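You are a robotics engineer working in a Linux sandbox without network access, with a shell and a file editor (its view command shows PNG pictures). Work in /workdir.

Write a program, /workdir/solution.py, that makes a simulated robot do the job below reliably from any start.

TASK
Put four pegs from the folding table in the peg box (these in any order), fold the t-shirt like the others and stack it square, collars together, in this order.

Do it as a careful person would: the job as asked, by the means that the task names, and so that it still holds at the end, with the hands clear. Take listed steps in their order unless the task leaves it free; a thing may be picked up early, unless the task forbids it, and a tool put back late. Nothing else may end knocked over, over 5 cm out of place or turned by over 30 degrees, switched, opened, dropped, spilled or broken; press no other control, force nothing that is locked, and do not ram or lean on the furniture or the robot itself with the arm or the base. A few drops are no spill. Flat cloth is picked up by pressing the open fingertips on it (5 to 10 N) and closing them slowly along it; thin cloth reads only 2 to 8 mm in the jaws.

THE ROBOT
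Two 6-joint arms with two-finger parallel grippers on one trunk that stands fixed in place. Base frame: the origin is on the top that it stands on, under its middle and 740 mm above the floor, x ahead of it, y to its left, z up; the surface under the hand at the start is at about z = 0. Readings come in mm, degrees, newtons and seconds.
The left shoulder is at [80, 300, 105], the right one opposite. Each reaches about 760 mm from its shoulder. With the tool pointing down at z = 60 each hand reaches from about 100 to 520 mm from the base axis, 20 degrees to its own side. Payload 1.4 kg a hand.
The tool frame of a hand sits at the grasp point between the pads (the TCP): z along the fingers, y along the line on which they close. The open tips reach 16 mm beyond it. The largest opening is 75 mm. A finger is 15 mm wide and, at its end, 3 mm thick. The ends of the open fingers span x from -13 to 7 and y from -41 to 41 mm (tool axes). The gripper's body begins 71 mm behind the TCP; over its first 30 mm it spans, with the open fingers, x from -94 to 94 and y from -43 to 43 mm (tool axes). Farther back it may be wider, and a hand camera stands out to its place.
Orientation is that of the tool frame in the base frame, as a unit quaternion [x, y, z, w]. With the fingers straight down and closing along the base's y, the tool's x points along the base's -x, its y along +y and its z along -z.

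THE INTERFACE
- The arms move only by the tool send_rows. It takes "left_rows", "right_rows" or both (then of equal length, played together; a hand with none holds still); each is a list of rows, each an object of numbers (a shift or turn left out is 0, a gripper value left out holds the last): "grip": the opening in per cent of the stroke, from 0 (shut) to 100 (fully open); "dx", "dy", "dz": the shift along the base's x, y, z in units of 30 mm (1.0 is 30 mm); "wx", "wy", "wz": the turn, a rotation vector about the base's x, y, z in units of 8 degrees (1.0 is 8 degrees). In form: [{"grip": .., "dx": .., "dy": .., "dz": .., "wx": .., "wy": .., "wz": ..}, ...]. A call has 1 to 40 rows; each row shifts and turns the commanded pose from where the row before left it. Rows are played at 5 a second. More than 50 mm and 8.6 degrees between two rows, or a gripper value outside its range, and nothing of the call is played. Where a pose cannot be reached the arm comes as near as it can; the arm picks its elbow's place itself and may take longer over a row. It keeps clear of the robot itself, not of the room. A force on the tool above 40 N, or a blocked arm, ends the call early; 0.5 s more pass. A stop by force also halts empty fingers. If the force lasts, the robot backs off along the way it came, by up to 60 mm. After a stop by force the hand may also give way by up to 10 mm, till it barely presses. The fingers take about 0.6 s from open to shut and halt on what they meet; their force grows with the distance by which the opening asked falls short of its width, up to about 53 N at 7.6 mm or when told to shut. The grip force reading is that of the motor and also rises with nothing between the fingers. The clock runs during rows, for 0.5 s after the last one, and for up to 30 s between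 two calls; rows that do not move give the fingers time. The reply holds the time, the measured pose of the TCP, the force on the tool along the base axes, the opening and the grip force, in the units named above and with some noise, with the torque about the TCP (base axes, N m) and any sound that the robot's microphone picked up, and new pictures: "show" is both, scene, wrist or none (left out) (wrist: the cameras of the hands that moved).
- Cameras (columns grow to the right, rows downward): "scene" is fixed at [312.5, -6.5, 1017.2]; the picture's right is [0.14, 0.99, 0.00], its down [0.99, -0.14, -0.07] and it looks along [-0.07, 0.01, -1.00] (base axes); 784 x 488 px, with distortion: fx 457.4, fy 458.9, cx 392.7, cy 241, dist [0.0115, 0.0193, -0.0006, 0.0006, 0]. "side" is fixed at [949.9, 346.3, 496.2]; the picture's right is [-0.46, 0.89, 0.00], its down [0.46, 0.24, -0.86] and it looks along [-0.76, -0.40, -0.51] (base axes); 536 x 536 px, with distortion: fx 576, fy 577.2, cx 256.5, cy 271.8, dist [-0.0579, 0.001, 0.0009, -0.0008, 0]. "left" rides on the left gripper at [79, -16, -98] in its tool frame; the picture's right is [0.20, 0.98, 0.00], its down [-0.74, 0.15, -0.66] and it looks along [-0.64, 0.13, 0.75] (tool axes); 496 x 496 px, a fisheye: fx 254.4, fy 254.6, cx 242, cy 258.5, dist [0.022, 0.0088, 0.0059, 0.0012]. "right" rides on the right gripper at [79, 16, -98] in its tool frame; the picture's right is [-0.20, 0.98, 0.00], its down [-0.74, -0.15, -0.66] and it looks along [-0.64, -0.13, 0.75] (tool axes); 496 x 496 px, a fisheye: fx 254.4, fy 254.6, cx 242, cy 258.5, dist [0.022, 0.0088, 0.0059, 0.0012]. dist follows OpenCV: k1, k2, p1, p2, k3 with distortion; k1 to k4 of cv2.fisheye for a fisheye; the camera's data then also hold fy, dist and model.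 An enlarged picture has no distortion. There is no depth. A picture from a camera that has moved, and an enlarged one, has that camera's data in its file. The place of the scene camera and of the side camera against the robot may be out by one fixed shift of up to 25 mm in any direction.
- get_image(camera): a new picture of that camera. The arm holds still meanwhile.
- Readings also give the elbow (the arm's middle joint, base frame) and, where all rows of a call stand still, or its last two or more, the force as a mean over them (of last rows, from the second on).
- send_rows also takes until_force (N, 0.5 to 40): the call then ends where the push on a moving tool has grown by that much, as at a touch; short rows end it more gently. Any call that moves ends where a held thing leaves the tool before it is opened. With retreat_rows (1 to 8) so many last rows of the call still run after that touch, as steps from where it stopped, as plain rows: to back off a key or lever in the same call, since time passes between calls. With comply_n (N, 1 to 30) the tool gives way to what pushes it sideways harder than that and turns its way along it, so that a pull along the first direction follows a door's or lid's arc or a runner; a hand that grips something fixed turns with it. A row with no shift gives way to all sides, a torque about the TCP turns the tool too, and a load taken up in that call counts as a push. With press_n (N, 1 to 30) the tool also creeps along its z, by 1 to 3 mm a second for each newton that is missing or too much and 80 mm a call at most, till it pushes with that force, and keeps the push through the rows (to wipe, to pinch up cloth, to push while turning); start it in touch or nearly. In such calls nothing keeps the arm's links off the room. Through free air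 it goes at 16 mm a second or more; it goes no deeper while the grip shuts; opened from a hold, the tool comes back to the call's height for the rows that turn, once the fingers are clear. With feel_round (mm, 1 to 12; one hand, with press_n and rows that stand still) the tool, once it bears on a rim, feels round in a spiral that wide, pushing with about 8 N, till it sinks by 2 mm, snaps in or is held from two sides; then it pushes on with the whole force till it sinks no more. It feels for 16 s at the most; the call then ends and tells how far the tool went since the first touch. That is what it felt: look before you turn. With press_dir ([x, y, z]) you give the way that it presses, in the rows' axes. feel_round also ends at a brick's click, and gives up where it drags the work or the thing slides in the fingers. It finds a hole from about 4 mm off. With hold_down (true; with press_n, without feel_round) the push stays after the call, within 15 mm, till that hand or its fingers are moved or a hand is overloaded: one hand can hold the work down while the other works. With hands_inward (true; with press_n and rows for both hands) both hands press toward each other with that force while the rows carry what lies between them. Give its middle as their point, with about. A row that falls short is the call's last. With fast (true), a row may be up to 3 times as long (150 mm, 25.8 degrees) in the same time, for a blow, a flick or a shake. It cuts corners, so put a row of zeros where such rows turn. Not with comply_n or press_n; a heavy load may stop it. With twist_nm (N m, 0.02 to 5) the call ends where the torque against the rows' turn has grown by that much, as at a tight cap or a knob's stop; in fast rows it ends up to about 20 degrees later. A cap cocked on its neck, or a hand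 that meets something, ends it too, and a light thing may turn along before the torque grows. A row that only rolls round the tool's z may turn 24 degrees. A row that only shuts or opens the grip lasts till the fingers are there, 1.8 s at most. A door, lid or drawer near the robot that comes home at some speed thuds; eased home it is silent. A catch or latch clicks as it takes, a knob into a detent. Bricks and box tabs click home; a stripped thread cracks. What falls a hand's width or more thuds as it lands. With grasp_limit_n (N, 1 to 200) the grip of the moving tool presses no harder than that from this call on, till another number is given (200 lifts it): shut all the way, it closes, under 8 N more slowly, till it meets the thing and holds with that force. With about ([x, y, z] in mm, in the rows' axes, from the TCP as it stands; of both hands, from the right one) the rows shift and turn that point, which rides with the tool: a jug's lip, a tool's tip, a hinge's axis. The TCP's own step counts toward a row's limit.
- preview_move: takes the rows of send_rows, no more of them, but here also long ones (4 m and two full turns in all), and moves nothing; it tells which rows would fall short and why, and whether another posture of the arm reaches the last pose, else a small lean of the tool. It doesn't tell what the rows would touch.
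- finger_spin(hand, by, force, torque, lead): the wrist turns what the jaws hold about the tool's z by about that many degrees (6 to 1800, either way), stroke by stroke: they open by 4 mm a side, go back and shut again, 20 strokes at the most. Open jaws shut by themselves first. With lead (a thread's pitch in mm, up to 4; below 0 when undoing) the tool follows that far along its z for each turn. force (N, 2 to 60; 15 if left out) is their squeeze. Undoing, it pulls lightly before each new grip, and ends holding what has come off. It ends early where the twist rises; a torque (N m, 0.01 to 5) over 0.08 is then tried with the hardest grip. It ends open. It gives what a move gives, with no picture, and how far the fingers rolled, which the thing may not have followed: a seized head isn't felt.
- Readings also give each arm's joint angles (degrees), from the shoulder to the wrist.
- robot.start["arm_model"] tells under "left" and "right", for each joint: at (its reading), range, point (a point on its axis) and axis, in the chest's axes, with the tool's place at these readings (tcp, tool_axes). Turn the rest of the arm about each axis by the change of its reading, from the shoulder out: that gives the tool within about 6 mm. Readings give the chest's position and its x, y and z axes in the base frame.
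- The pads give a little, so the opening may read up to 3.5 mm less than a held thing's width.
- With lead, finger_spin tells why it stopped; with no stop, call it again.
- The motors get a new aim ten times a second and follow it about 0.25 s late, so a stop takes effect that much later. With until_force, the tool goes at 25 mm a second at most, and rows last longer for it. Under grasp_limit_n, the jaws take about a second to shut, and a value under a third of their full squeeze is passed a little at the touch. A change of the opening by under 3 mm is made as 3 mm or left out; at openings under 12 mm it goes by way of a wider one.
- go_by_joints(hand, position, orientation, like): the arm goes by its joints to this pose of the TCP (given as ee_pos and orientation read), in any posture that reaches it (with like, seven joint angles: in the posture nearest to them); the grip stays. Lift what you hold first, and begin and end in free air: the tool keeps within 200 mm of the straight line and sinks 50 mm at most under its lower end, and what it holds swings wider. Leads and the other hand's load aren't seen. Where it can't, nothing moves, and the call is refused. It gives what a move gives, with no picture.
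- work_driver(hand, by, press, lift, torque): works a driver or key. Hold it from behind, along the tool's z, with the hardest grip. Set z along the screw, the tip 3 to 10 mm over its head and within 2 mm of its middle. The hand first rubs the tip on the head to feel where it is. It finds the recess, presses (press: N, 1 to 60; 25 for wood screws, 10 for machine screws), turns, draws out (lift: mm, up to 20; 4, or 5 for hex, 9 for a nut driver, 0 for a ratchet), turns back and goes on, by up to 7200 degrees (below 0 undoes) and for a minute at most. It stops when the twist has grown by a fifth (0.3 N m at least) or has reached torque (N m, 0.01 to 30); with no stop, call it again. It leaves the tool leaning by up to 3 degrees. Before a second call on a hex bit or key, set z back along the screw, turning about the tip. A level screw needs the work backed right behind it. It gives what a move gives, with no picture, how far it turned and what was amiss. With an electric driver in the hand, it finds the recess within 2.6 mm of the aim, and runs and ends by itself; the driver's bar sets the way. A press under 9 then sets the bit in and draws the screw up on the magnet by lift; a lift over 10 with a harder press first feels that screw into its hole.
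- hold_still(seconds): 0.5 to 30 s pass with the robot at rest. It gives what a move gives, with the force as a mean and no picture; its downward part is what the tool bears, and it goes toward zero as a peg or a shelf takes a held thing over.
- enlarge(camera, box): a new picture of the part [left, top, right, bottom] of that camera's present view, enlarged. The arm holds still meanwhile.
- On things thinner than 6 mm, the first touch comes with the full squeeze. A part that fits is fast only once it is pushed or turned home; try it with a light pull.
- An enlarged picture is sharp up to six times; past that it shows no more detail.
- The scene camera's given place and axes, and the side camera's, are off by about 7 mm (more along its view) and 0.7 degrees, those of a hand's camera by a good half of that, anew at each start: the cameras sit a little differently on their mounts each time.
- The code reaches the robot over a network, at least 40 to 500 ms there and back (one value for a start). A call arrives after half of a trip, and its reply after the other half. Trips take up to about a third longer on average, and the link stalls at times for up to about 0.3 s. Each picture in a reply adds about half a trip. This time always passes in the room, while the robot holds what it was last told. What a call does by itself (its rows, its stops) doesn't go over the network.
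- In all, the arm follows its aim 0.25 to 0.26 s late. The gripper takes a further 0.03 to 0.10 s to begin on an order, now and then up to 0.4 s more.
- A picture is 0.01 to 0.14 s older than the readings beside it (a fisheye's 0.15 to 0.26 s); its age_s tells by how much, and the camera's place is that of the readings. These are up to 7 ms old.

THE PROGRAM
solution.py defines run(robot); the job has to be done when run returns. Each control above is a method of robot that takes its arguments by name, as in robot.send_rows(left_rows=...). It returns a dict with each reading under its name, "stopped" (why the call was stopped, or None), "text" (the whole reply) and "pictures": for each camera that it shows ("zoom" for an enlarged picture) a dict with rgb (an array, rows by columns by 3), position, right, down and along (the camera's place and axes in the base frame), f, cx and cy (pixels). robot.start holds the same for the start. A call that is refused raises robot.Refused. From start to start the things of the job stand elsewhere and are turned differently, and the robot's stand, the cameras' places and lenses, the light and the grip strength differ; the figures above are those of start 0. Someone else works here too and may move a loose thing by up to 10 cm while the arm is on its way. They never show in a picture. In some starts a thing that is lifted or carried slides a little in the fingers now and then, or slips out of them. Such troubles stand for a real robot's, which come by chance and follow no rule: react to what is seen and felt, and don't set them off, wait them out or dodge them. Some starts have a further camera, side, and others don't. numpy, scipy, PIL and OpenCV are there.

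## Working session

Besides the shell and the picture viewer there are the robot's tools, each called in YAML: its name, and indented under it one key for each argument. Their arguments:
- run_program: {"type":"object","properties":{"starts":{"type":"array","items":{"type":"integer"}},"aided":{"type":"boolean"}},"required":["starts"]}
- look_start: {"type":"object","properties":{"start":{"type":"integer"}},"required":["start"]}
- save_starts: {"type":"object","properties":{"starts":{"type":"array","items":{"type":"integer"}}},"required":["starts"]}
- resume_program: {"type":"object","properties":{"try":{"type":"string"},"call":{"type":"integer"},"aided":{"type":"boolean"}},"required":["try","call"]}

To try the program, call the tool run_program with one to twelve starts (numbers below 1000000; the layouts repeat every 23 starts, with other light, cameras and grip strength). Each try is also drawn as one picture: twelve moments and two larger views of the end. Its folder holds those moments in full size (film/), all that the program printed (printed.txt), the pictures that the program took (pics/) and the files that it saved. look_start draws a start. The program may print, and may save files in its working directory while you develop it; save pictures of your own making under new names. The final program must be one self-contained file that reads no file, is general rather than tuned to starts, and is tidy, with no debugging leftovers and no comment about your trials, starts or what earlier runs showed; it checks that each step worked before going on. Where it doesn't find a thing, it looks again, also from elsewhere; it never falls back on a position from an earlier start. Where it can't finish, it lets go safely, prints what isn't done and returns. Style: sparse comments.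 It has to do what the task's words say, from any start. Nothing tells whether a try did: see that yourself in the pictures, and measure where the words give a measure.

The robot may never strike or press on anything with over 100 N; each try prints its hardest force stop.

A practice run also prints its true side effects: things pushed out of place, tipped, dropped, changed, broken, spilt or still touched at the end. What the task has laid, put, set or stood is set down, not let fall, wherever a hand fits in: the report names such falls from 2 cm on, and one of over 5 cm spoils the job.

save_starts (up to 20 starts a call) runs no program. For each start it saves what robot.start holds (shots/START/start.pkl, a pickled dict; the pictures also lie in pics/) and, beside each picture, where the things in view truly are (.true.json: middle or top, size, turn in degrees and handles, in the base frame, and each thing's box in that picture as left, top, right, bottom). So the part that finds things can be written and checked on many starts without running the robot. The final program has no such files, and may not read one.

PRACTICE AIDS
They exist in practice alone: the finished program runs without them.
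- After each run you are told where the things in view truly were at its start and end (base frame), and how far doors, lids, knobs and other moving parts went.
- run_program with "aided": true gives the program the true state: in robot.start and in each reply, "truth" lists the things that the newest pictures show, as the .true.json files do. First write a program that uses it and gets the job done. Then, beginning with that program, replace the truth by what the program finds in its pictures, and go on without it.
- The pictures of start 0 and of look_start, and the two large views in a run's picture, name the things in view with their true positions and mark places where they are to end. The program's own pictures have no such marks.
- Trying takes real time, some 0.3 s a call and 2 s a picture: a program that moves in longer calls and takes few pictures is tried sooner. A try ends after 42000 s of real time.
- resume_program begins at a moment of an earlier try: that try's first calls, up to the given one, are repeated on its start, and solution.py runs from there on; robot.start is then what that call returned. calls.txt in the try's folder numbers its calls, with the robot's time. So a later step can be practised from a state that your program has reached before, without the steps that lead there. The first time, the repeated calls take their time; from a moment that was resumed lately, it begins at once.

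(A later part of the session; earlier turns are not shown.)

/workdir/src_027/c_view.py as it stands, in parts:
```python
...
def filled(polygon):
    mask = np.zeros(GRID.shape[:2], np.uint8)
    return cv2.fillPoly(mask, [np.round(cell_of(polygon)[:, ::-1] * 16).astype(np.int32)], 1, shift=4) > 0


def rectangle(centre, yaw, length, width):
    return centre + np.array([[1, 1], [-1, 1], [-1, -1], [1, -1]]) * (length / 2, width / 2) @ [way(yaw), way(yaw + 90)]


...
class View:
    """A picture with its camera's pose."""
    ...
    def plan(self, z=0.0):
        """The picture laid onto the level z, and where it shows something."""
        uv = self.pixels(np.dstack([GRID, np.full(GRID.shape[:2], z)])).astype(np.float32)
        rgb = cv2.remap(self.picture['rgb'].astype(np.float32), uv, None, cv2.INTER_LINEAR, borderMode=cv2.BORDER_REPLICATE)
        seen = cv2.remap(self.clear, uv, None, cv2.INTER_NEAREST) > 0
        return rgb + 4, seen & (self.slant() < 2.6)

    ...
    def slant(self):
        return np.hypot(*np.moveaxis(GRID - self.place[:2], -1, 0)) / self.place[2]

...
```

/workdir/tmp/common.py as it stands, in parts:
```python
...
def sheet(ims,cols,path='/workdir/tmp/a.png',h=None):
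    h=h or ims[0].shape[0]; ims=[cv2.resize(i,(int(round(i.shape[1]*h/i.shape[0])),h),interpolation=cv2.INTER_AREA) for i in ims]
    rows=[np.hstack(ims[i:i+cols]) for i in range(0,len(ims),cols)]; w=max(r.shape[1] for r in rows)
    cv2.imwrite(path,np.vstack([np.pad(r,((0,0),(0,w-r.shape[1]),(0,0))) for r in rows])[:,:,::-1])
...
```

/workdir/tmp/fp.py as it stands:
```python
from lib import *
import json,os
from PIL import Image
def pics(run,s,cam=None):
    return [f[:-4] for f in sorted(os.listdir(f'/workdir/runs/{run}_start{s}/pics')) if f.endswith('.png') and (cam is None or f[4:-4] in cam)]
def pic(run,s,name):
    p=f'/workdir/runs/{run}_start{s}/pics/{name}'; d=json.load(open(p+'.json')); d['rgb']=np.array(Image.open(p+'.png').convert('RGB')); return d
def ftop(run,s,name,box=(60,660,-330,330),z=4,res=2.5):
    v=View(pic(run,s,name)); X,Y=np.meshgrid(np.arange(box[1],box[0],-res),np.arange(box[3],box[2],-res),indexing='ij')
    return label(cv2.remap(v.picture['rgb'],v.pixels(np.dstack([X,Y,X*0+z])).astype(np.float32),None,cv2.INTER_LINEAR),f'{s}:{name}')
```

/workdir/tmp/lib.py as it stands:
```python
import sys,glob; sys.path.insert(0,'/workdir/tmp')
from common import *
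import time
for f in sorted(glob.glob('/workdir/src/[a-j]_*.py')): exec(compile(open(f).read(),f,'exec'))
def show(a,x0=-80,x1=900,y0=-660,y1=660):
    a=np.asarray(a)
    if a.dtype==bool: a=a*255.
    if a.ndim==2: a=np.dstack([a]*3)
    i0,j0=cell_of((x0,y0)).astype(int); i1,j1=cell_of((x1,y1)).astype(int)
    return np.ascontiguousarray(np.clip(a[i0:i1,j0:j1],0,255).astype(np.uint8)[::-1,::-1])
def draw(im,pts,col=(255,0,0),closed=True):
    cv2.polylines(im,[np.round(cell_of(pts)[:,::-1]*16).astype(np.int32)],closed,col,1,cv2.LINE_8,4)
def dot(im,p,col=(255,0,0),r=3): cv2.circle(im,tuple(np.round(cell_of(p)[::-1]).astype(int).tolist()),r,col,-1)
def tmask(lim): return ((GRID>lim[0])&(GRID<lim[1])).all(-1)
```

View /workdir/tmp/a.png

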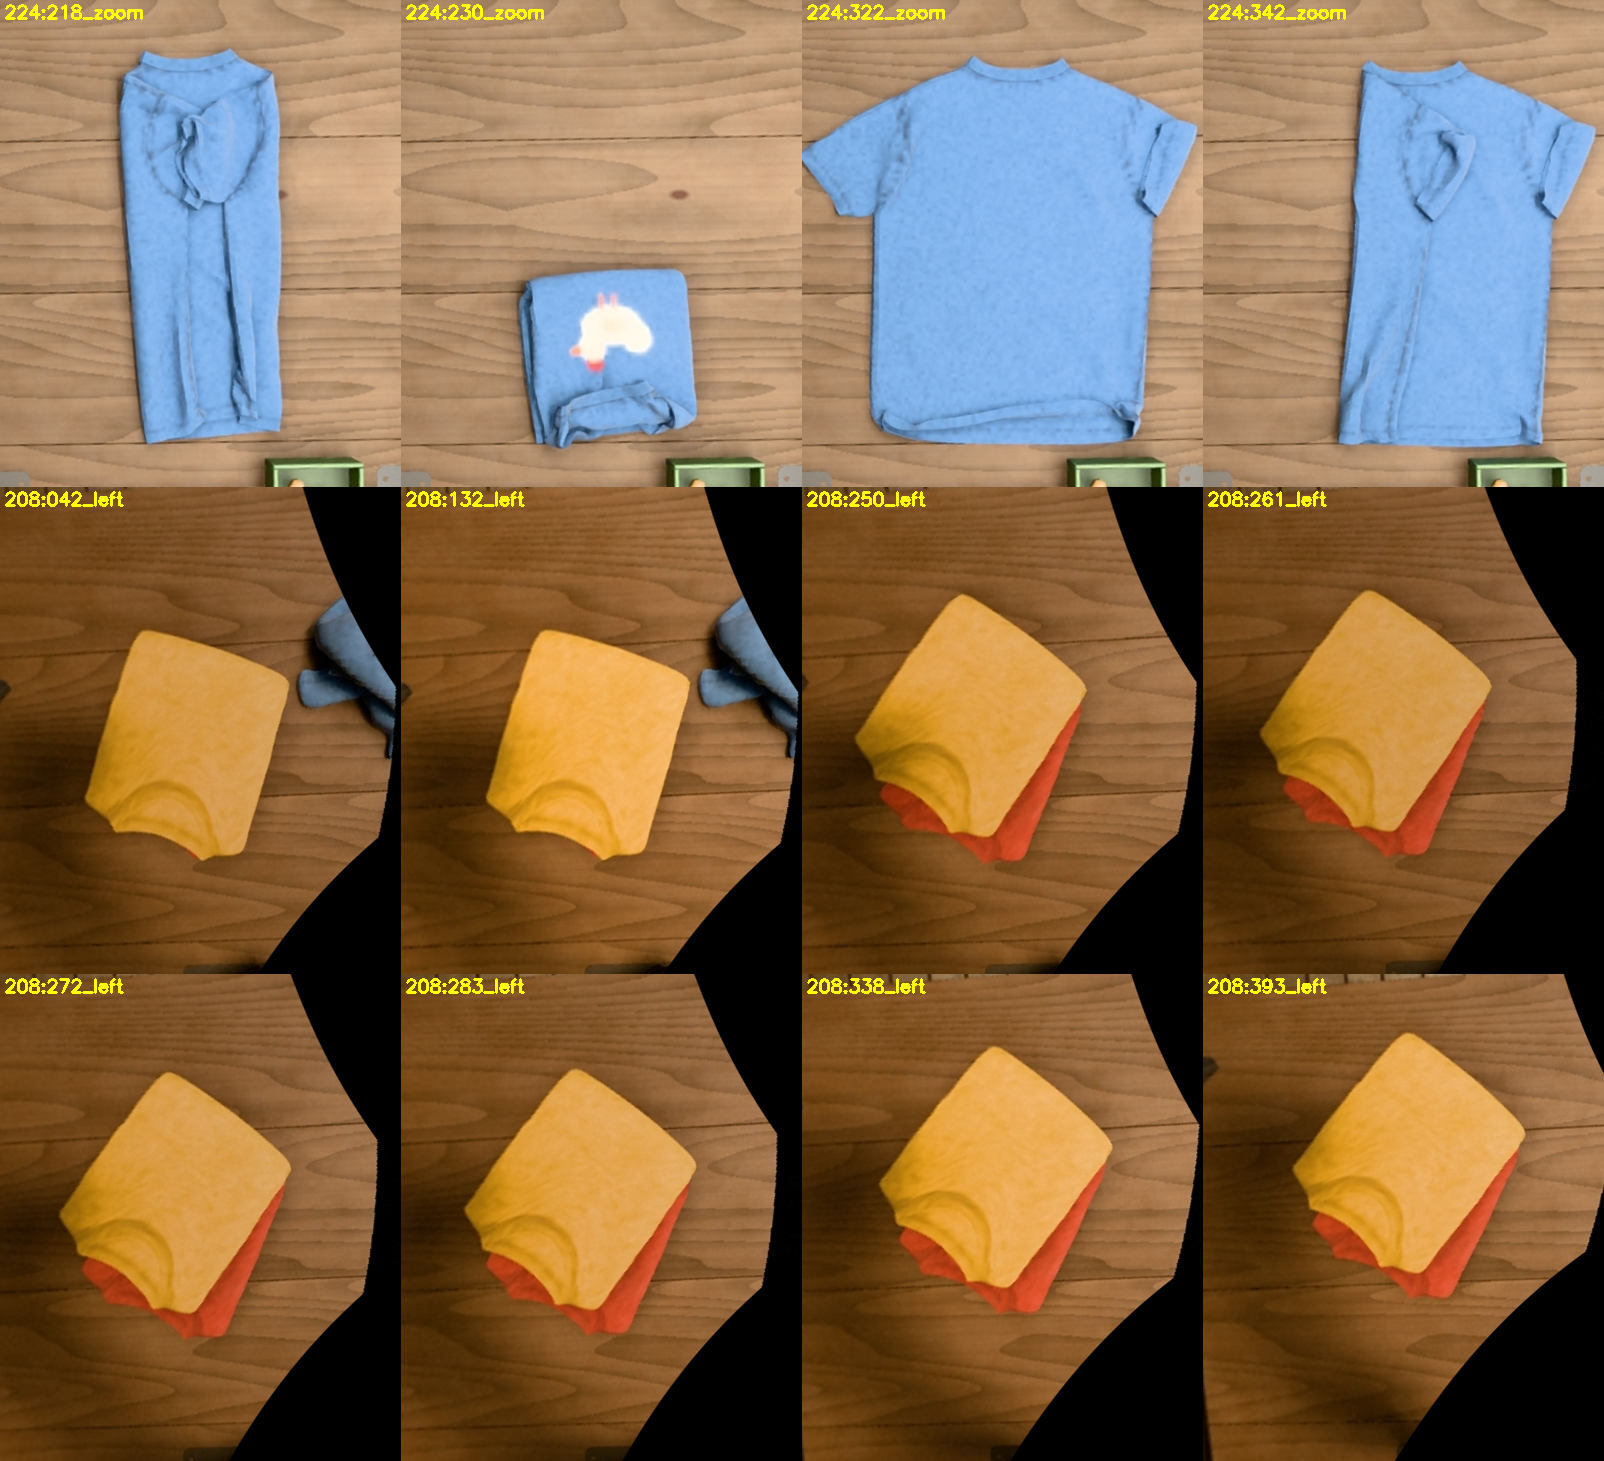

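```bash
cd /workdir; cat > tmp/v27c.py <<'E'
from fp import *
s=208
ims=[ftop('027',s,n,(60,700,-150,560),25,1.9) for n in ('132_left','138_left','140_left','143_left','145_left','155_zoom','167_zoom','180_scene','182_left','195_scene','197_left','248_scene')]
sheet(ims,4)
E
python3 tmp/v27c.py; awk '$2>490 && $2<580' runs/027_start208/calls.txt | tr '\n' ';' | sed 's/ s / /g'; echo; awk '$2>215 && $2<345' runs/027_start208/calls.txt | tr '\n' ';' | sed 's/ s / /g'
```

```text
220 491.6 send_rows;221 492.6 send_rows;222 493.6 send_rows;223 494.6 send_rows;224 496.0 send_rows;225 498.9 send_rows;226 499.0 get_image;227 503.4 send_rows;228 503.5 get_image;229 510.1 preview_move;230 512.0 send_rows;231 513.6 send_rows;232 514.6 send_rows;233 515.7 send_rows;234 516.7 send_rows;235 518.1 send_rows;236 521.1 send_rows;237 521.2 get_image;238 525.6 send_rows;239 525.7 get_image;240 532.3 preview_move;241 534.1 send_rows;242 535.7 send_rows;243 536.8 send_rows;244 537.8 send_rows;245 538.8 send_rows;246 540.4 send_rows;247 543.3 send_rows;248 543.4 get_image;249 547.8 send_rows;250 547.9 get_image;251 554.3 preview_move;252 556.2 send_rows;253 557.8 send_rows;254 558.9 send_rows;255 559.9 send_rows;256 560.9 send_rows;257 562.5 send_rows;258 565.4 send_rows;259 565.5 get_image;260 570.1 send_rows;261 570.2 get_image;262 575.5 preview_move;263 577.4 send_rows;264 579.0 send_rows;
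107 217.0 send_rows;108 217.1 get_image;109 221.4 send_rows;110 221.6 get_image;111 249.9 send_rows;112 250.0 enlarge;113 250.7 get_image;114 255.3 send_rows;115 255.4 get_image;116 261.7 send_rows;117 261.8 get_image;118 268.5 send_rows;119 268.6 get_image;120 275.0 send_rows;121 275.1 get_image;122 277.9 preview_move;123 280.8 send_rows;124 282.4 send_rows;125 284.0 send_rows;126 288.3 send_rows;127 293.0 send_rows;128 294.6 send_rows;129 298.7 send_rows;130 298.8 enlarge;131 303.8 preview_move;132 306.7 send_rows;133 308.3 send_rows;134 310.4 send_rows;135 312.8 send_rows;136 313.9 send_rows;137 317.9 send_rows;138 319.8 send_rows;139 322.6 send_rows;140 322.8 enlarge;141 326.9 preview_move;142 330.4 send_rows;143 332.3 send_rows;144 333.9 send_rows;145 337.0 send_rows;146 337.9 send_rows;147 338.9 send_rows;148 343.0 send_rows;149 344.9 send_rows;
```

View /workdir/tmp/a.png

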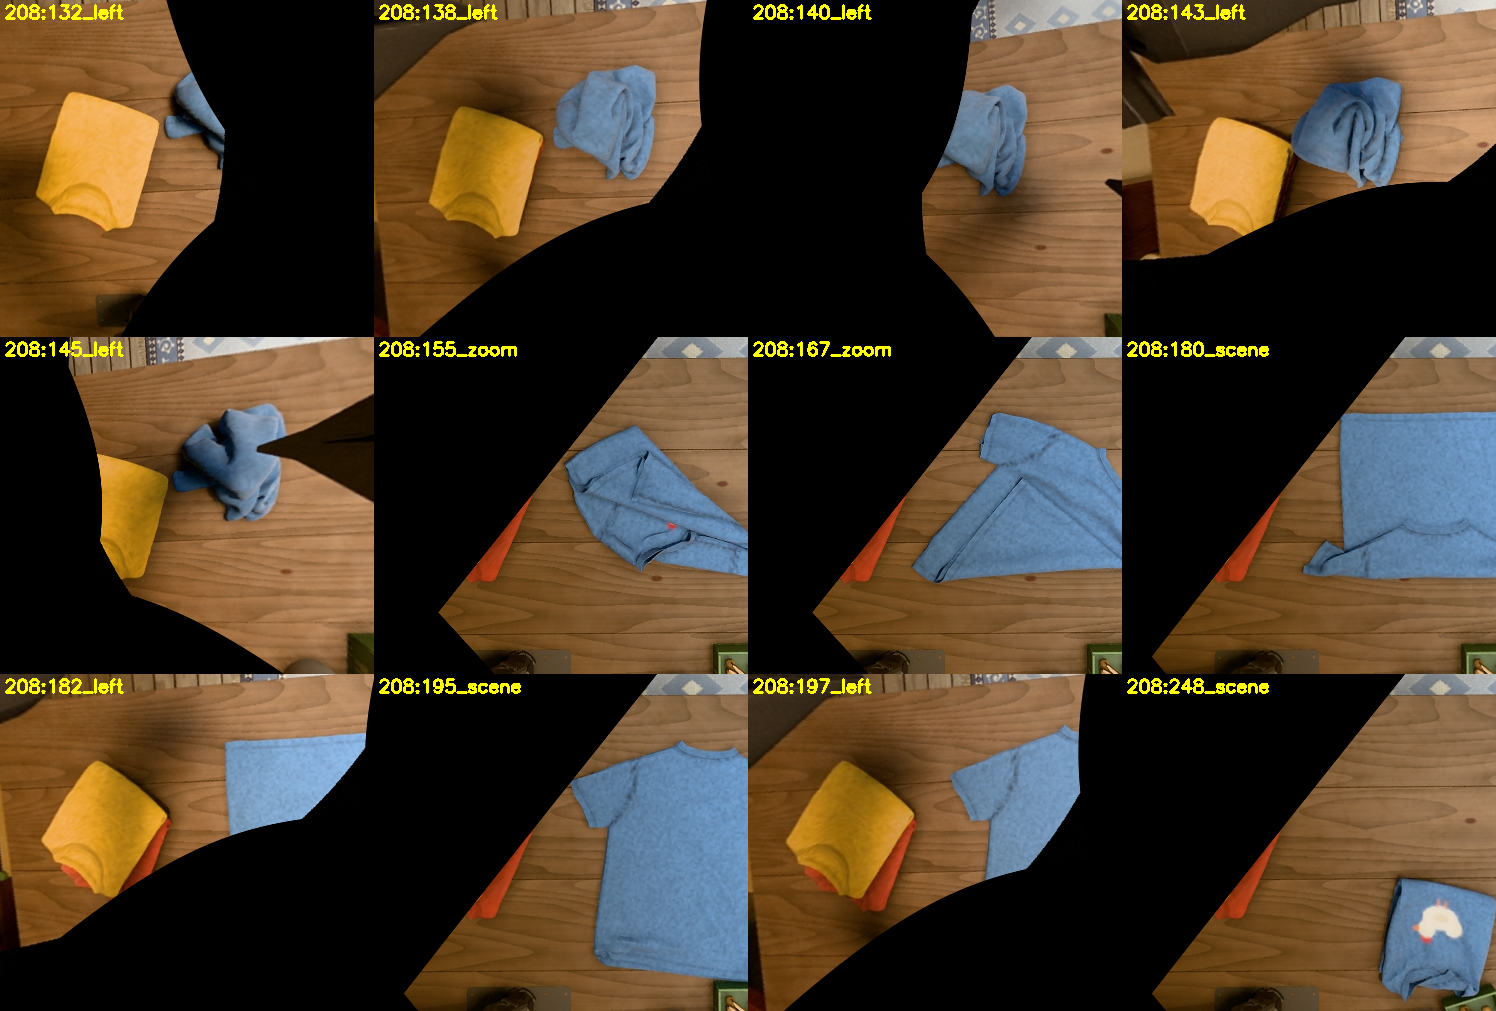

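```bash
cd /workdir; cat > tmp/v27d.py <<'E'
from fp import *
import lib
lib.note=lambda *a:None
C={209:(494,452),215:(691,-77),216:(410,416),218:(675,-75),219:(470,418),222:(428,453),223:(447,424),226:(712,-150),227:(378,382),244:(405,456)}
ims=[]
for s,c in C.items():
    box=(c[0]-165,c[0]+165,c[1]-165,c[1]+165); good=[]
    reg=filled(rectangle(np.array(c,float),0,240,220))
    for n in pics('027',s)[-14:]:
        v=View(pic('027',s,n)); rgb,seen=v.plan(52); blue=(rgb[...,2]>1.1*rgb[...,0])&seen
        if seen[reg].mean()>0.93 and blue[reg].mean()>0.5: good.append((v.slant()[reg].mean(),n))
    ns=[n for _,n in good[-4:]]; best=min(good[-4:])[1]
    for n in (best,ns[-1] if ns[-1]!=best or len(ns)<2 else ns[-2]): ims.append(ftop('027',s,n,box,52,1.1))
sheet(ims,6)
E
python3 tmp/v27d.py
```

```text
(no output)
```

View /workdir/tmp/a.png

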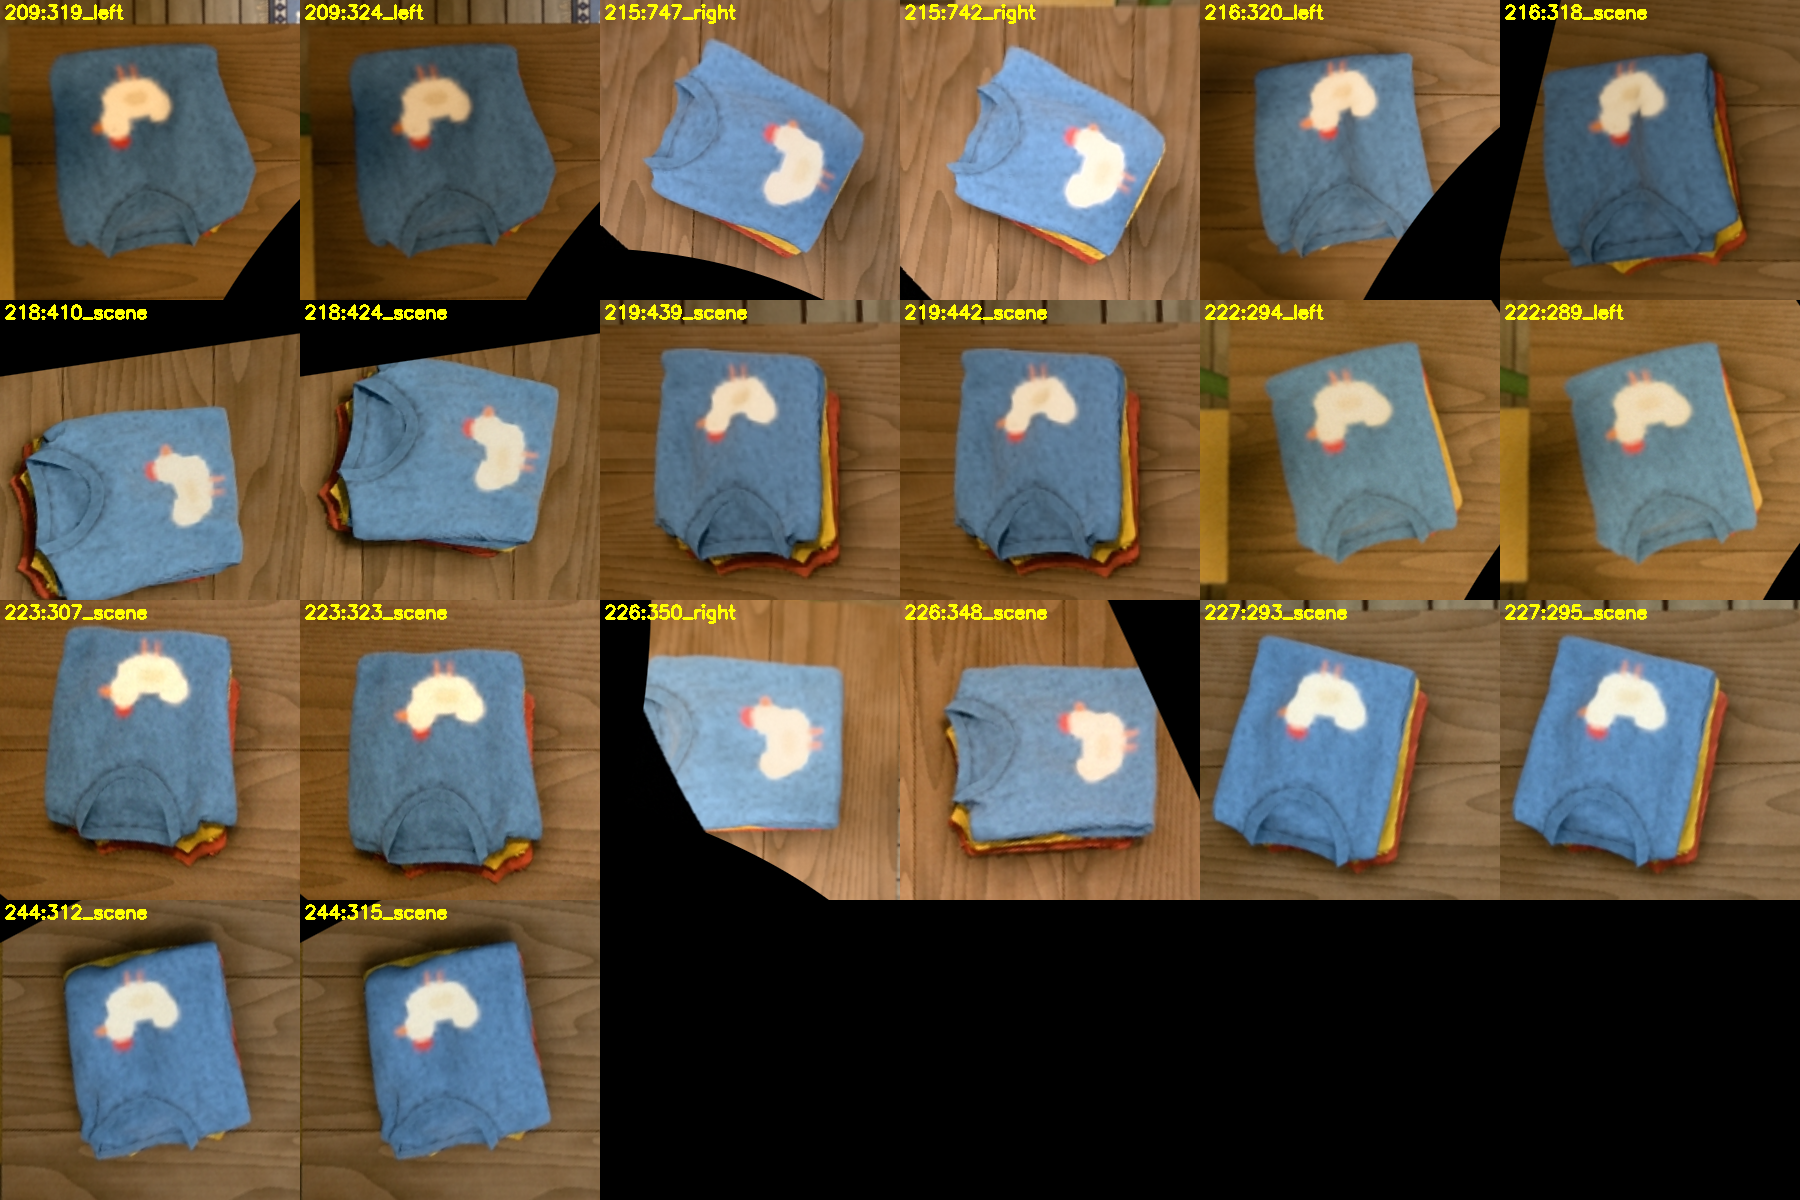

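```bash
cd /workdir; cat > tmp/v27e.py <<'E'
from fp import *
ims=[]
for s in (209,215):
    r=[ftop('027',s,n,res=3.3) for n in pics('027',s,('zoom',))]
    ims+=r+[r[0]*0]*(-len(r)%9)
print(len(ims)); sheet(ims,9)
E
python3 tmp/v27e.py; ls runs/027_start223/pics | grep png | sed -n '17,36p' | tr '\n' ' '; awk '$2>85 && $2<215' runs/027_start223/calls.txt | tr '\n' ';' | sed 's/ s / /g; s/send_rows/r/g; s/get_image/I/g; s/preview_move/p/g'; grep -l "leaves the tool\|left the\|slipped" runs/0[12]*/log.txt | head; grep -h "thud" runs/0[12]*/log.txt | cut -c1-230 | head
```

```text
54
036_right.png 039_right.png 044_left.png 046_scene.png 049_right.png 057_right.png 064_scene.png 067_right.png 074_right.png 081_scene.png 084_left.png 093_scene.png 096_right.png 103_right.png 110_scene.png 111_scene.png 113_right.png 116_right.png 119_left.png 123_right.png 31 98.7 r;32 98.9 I;33 103.8 r;34 104.0 I;35 105.3 p;36 109.0 r;37 109.3 I;38 110.7 r;39 112.4 r;40 113.5 r;41 114.5 r;42 117.4 r;43 117.6 I;44 119.1 r;45 120.8 r;46 121.9 r;47 122.9 r;48 125.8 r;49 126.0 I;50 127.4 p;51 130.5 r;52 130.9 I;53 132.3 r;54 133.9 r;55 134.8 r;56 135.9 r;57 139.6 r;58 139.8 I;59 141.3 r;60 143.0 r;61 144.0 r;62 145.2 r;63 148.1 r;64 148.3 I;65 149.7 p;66 153.7 r;67 154.0 I;68 155.4 r;69 157.1 r;70 157.9 r;71 159.0 r;72 162.6 r;73 166.7 r;74 166.8 I;75 168.3 p;76 172.6 r;77 172.9 I;78 174.2 r;79 175.9 r;80 176.7 r;81 177.8 r;82 181.6 r;83 181.8 I;84 183.2 r;85 184.7 r;86 185.8 r;87 186.8 r;88 190.6 r;89 190.7 I;90 191.5 I;91 195.8 r;92 196.0 I;93 201.7 r;94 201.8 I;95 208.2 r;96 211.7 r;97 211.9 I;runs/010_start11/log.txt
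runs/015_start8/log.txt
runs/017_start65/log.txt
runs/018_start69/log.txt
runs/018_start70/log.txt
runs/018_start72/log.txt
runs/021_start120/log.txt
runs/021_start130/log.txt
runs/021_start135/log.txt
runs/021_start137/log.txt
  #253 t=471.5 +52s send_rows 18 l[593, 53, 21] w0.0 F[-9, 3, -1] r[506, -219, 17] w0.0 F[-4, -2, -1] heard: thud
  #348 t=568.3 +2s send_rows 3 r[653, -123, 145] w0.0 F[-12, -4, -4] heard: thud
  #179 t=326.4 +134s send_rows 18 l[266, 218, 71] w2.0 F[3, 2, -1] r[130, -209, 26] w3.2 F[-2, 1, -2] heard: thud, thud stopped in row 18 (left hand): the force on the tool passed its limit at 40 N (the readings are from after the
  #194 t=387.1 +85s send_rows 6 l[282, 221, 78] w26.4 F[-3, -1, -2] r[239, -266, 74] w26.4 F[3, 0, -1] heard: thud
```

View /workdir/tmp/a.png

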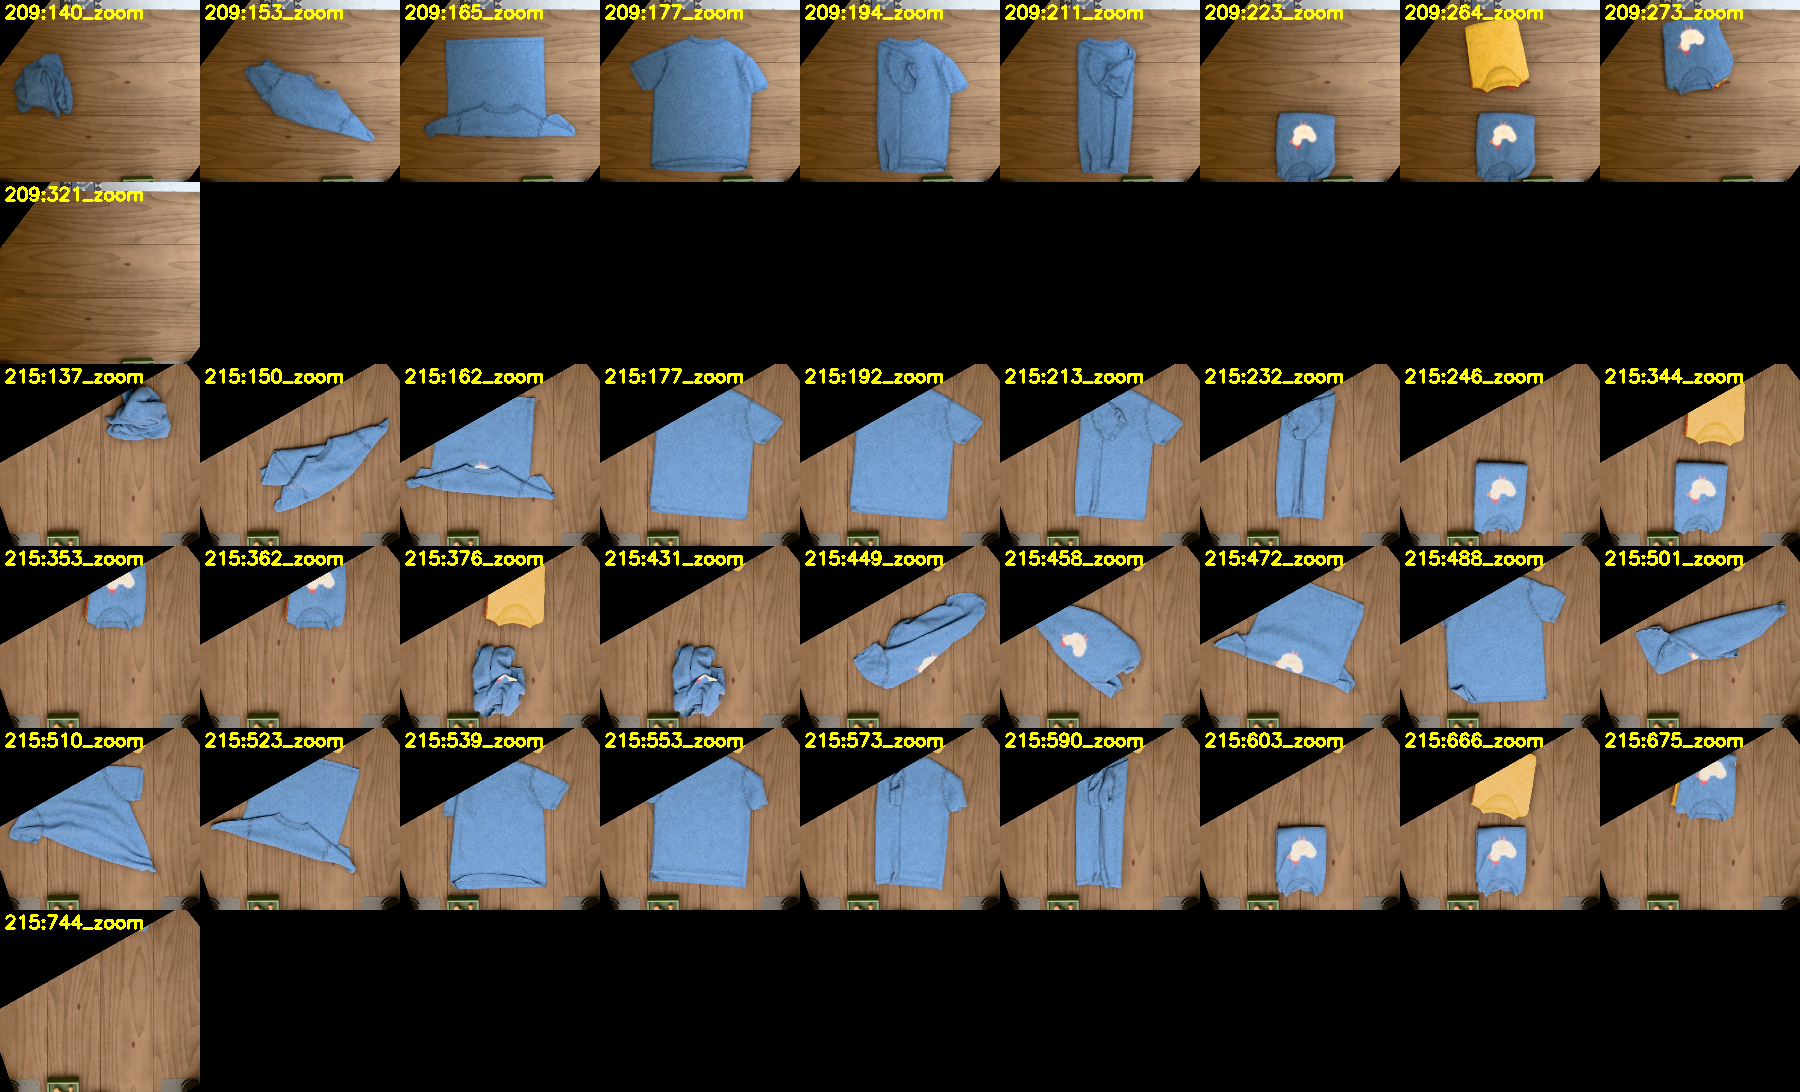

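```bash
cd /workdir; ls; wc -l src/*.py solution.py; cat build.sh
```

```text
__pycache__
build.sh
old
pics
runs
shots
sim
solution.py
src
src_009
src_010
src_011
src_015
src_016
src_017
src_018
src_019
src_021
src_022
src_024
src_025
src_026
src_027
start0
tmp
   271 src/a_kin.py
   250 src/b_rig.py
   229 src/c_view.py
   157 src/d_things.py
    76 src/devlog.py
   332 src/e_pegs.py
    37 src/exp10.py
    23 src/exp11.py
    12 src/exp12.py
    21 src/exp13.py
    17 src/exp14.py
    19 src/exp15.py
    29 src/exp16.py
    14 src/exp5.py
    51 src/exp6.py
    62 src/exp7.py
    59 src/exp8.py
    33 src/exp9.py
   144 src/f_shirt.py
   377 src/g_cloth.py
   139 src/h_fold.py
   249 src/i_pile.py
   143 src/j_stack.py
    27 src/z_run.py
  2274 solution.py
  5045 total
#!/bin/bash
# usage: build.sh expN  |  build.sh final
cd /workdir
if [ "$1" = final ]; then cat src/[a-j]_*.py src/z_run.py | grep -v '# dev$' > solution.py
else cat src/[a-j]_*.py src/z_run.py src/devlog.py src/$1.py > solution.py; fi
python3 -m py_compile solution.py && wc -l solution.py
```

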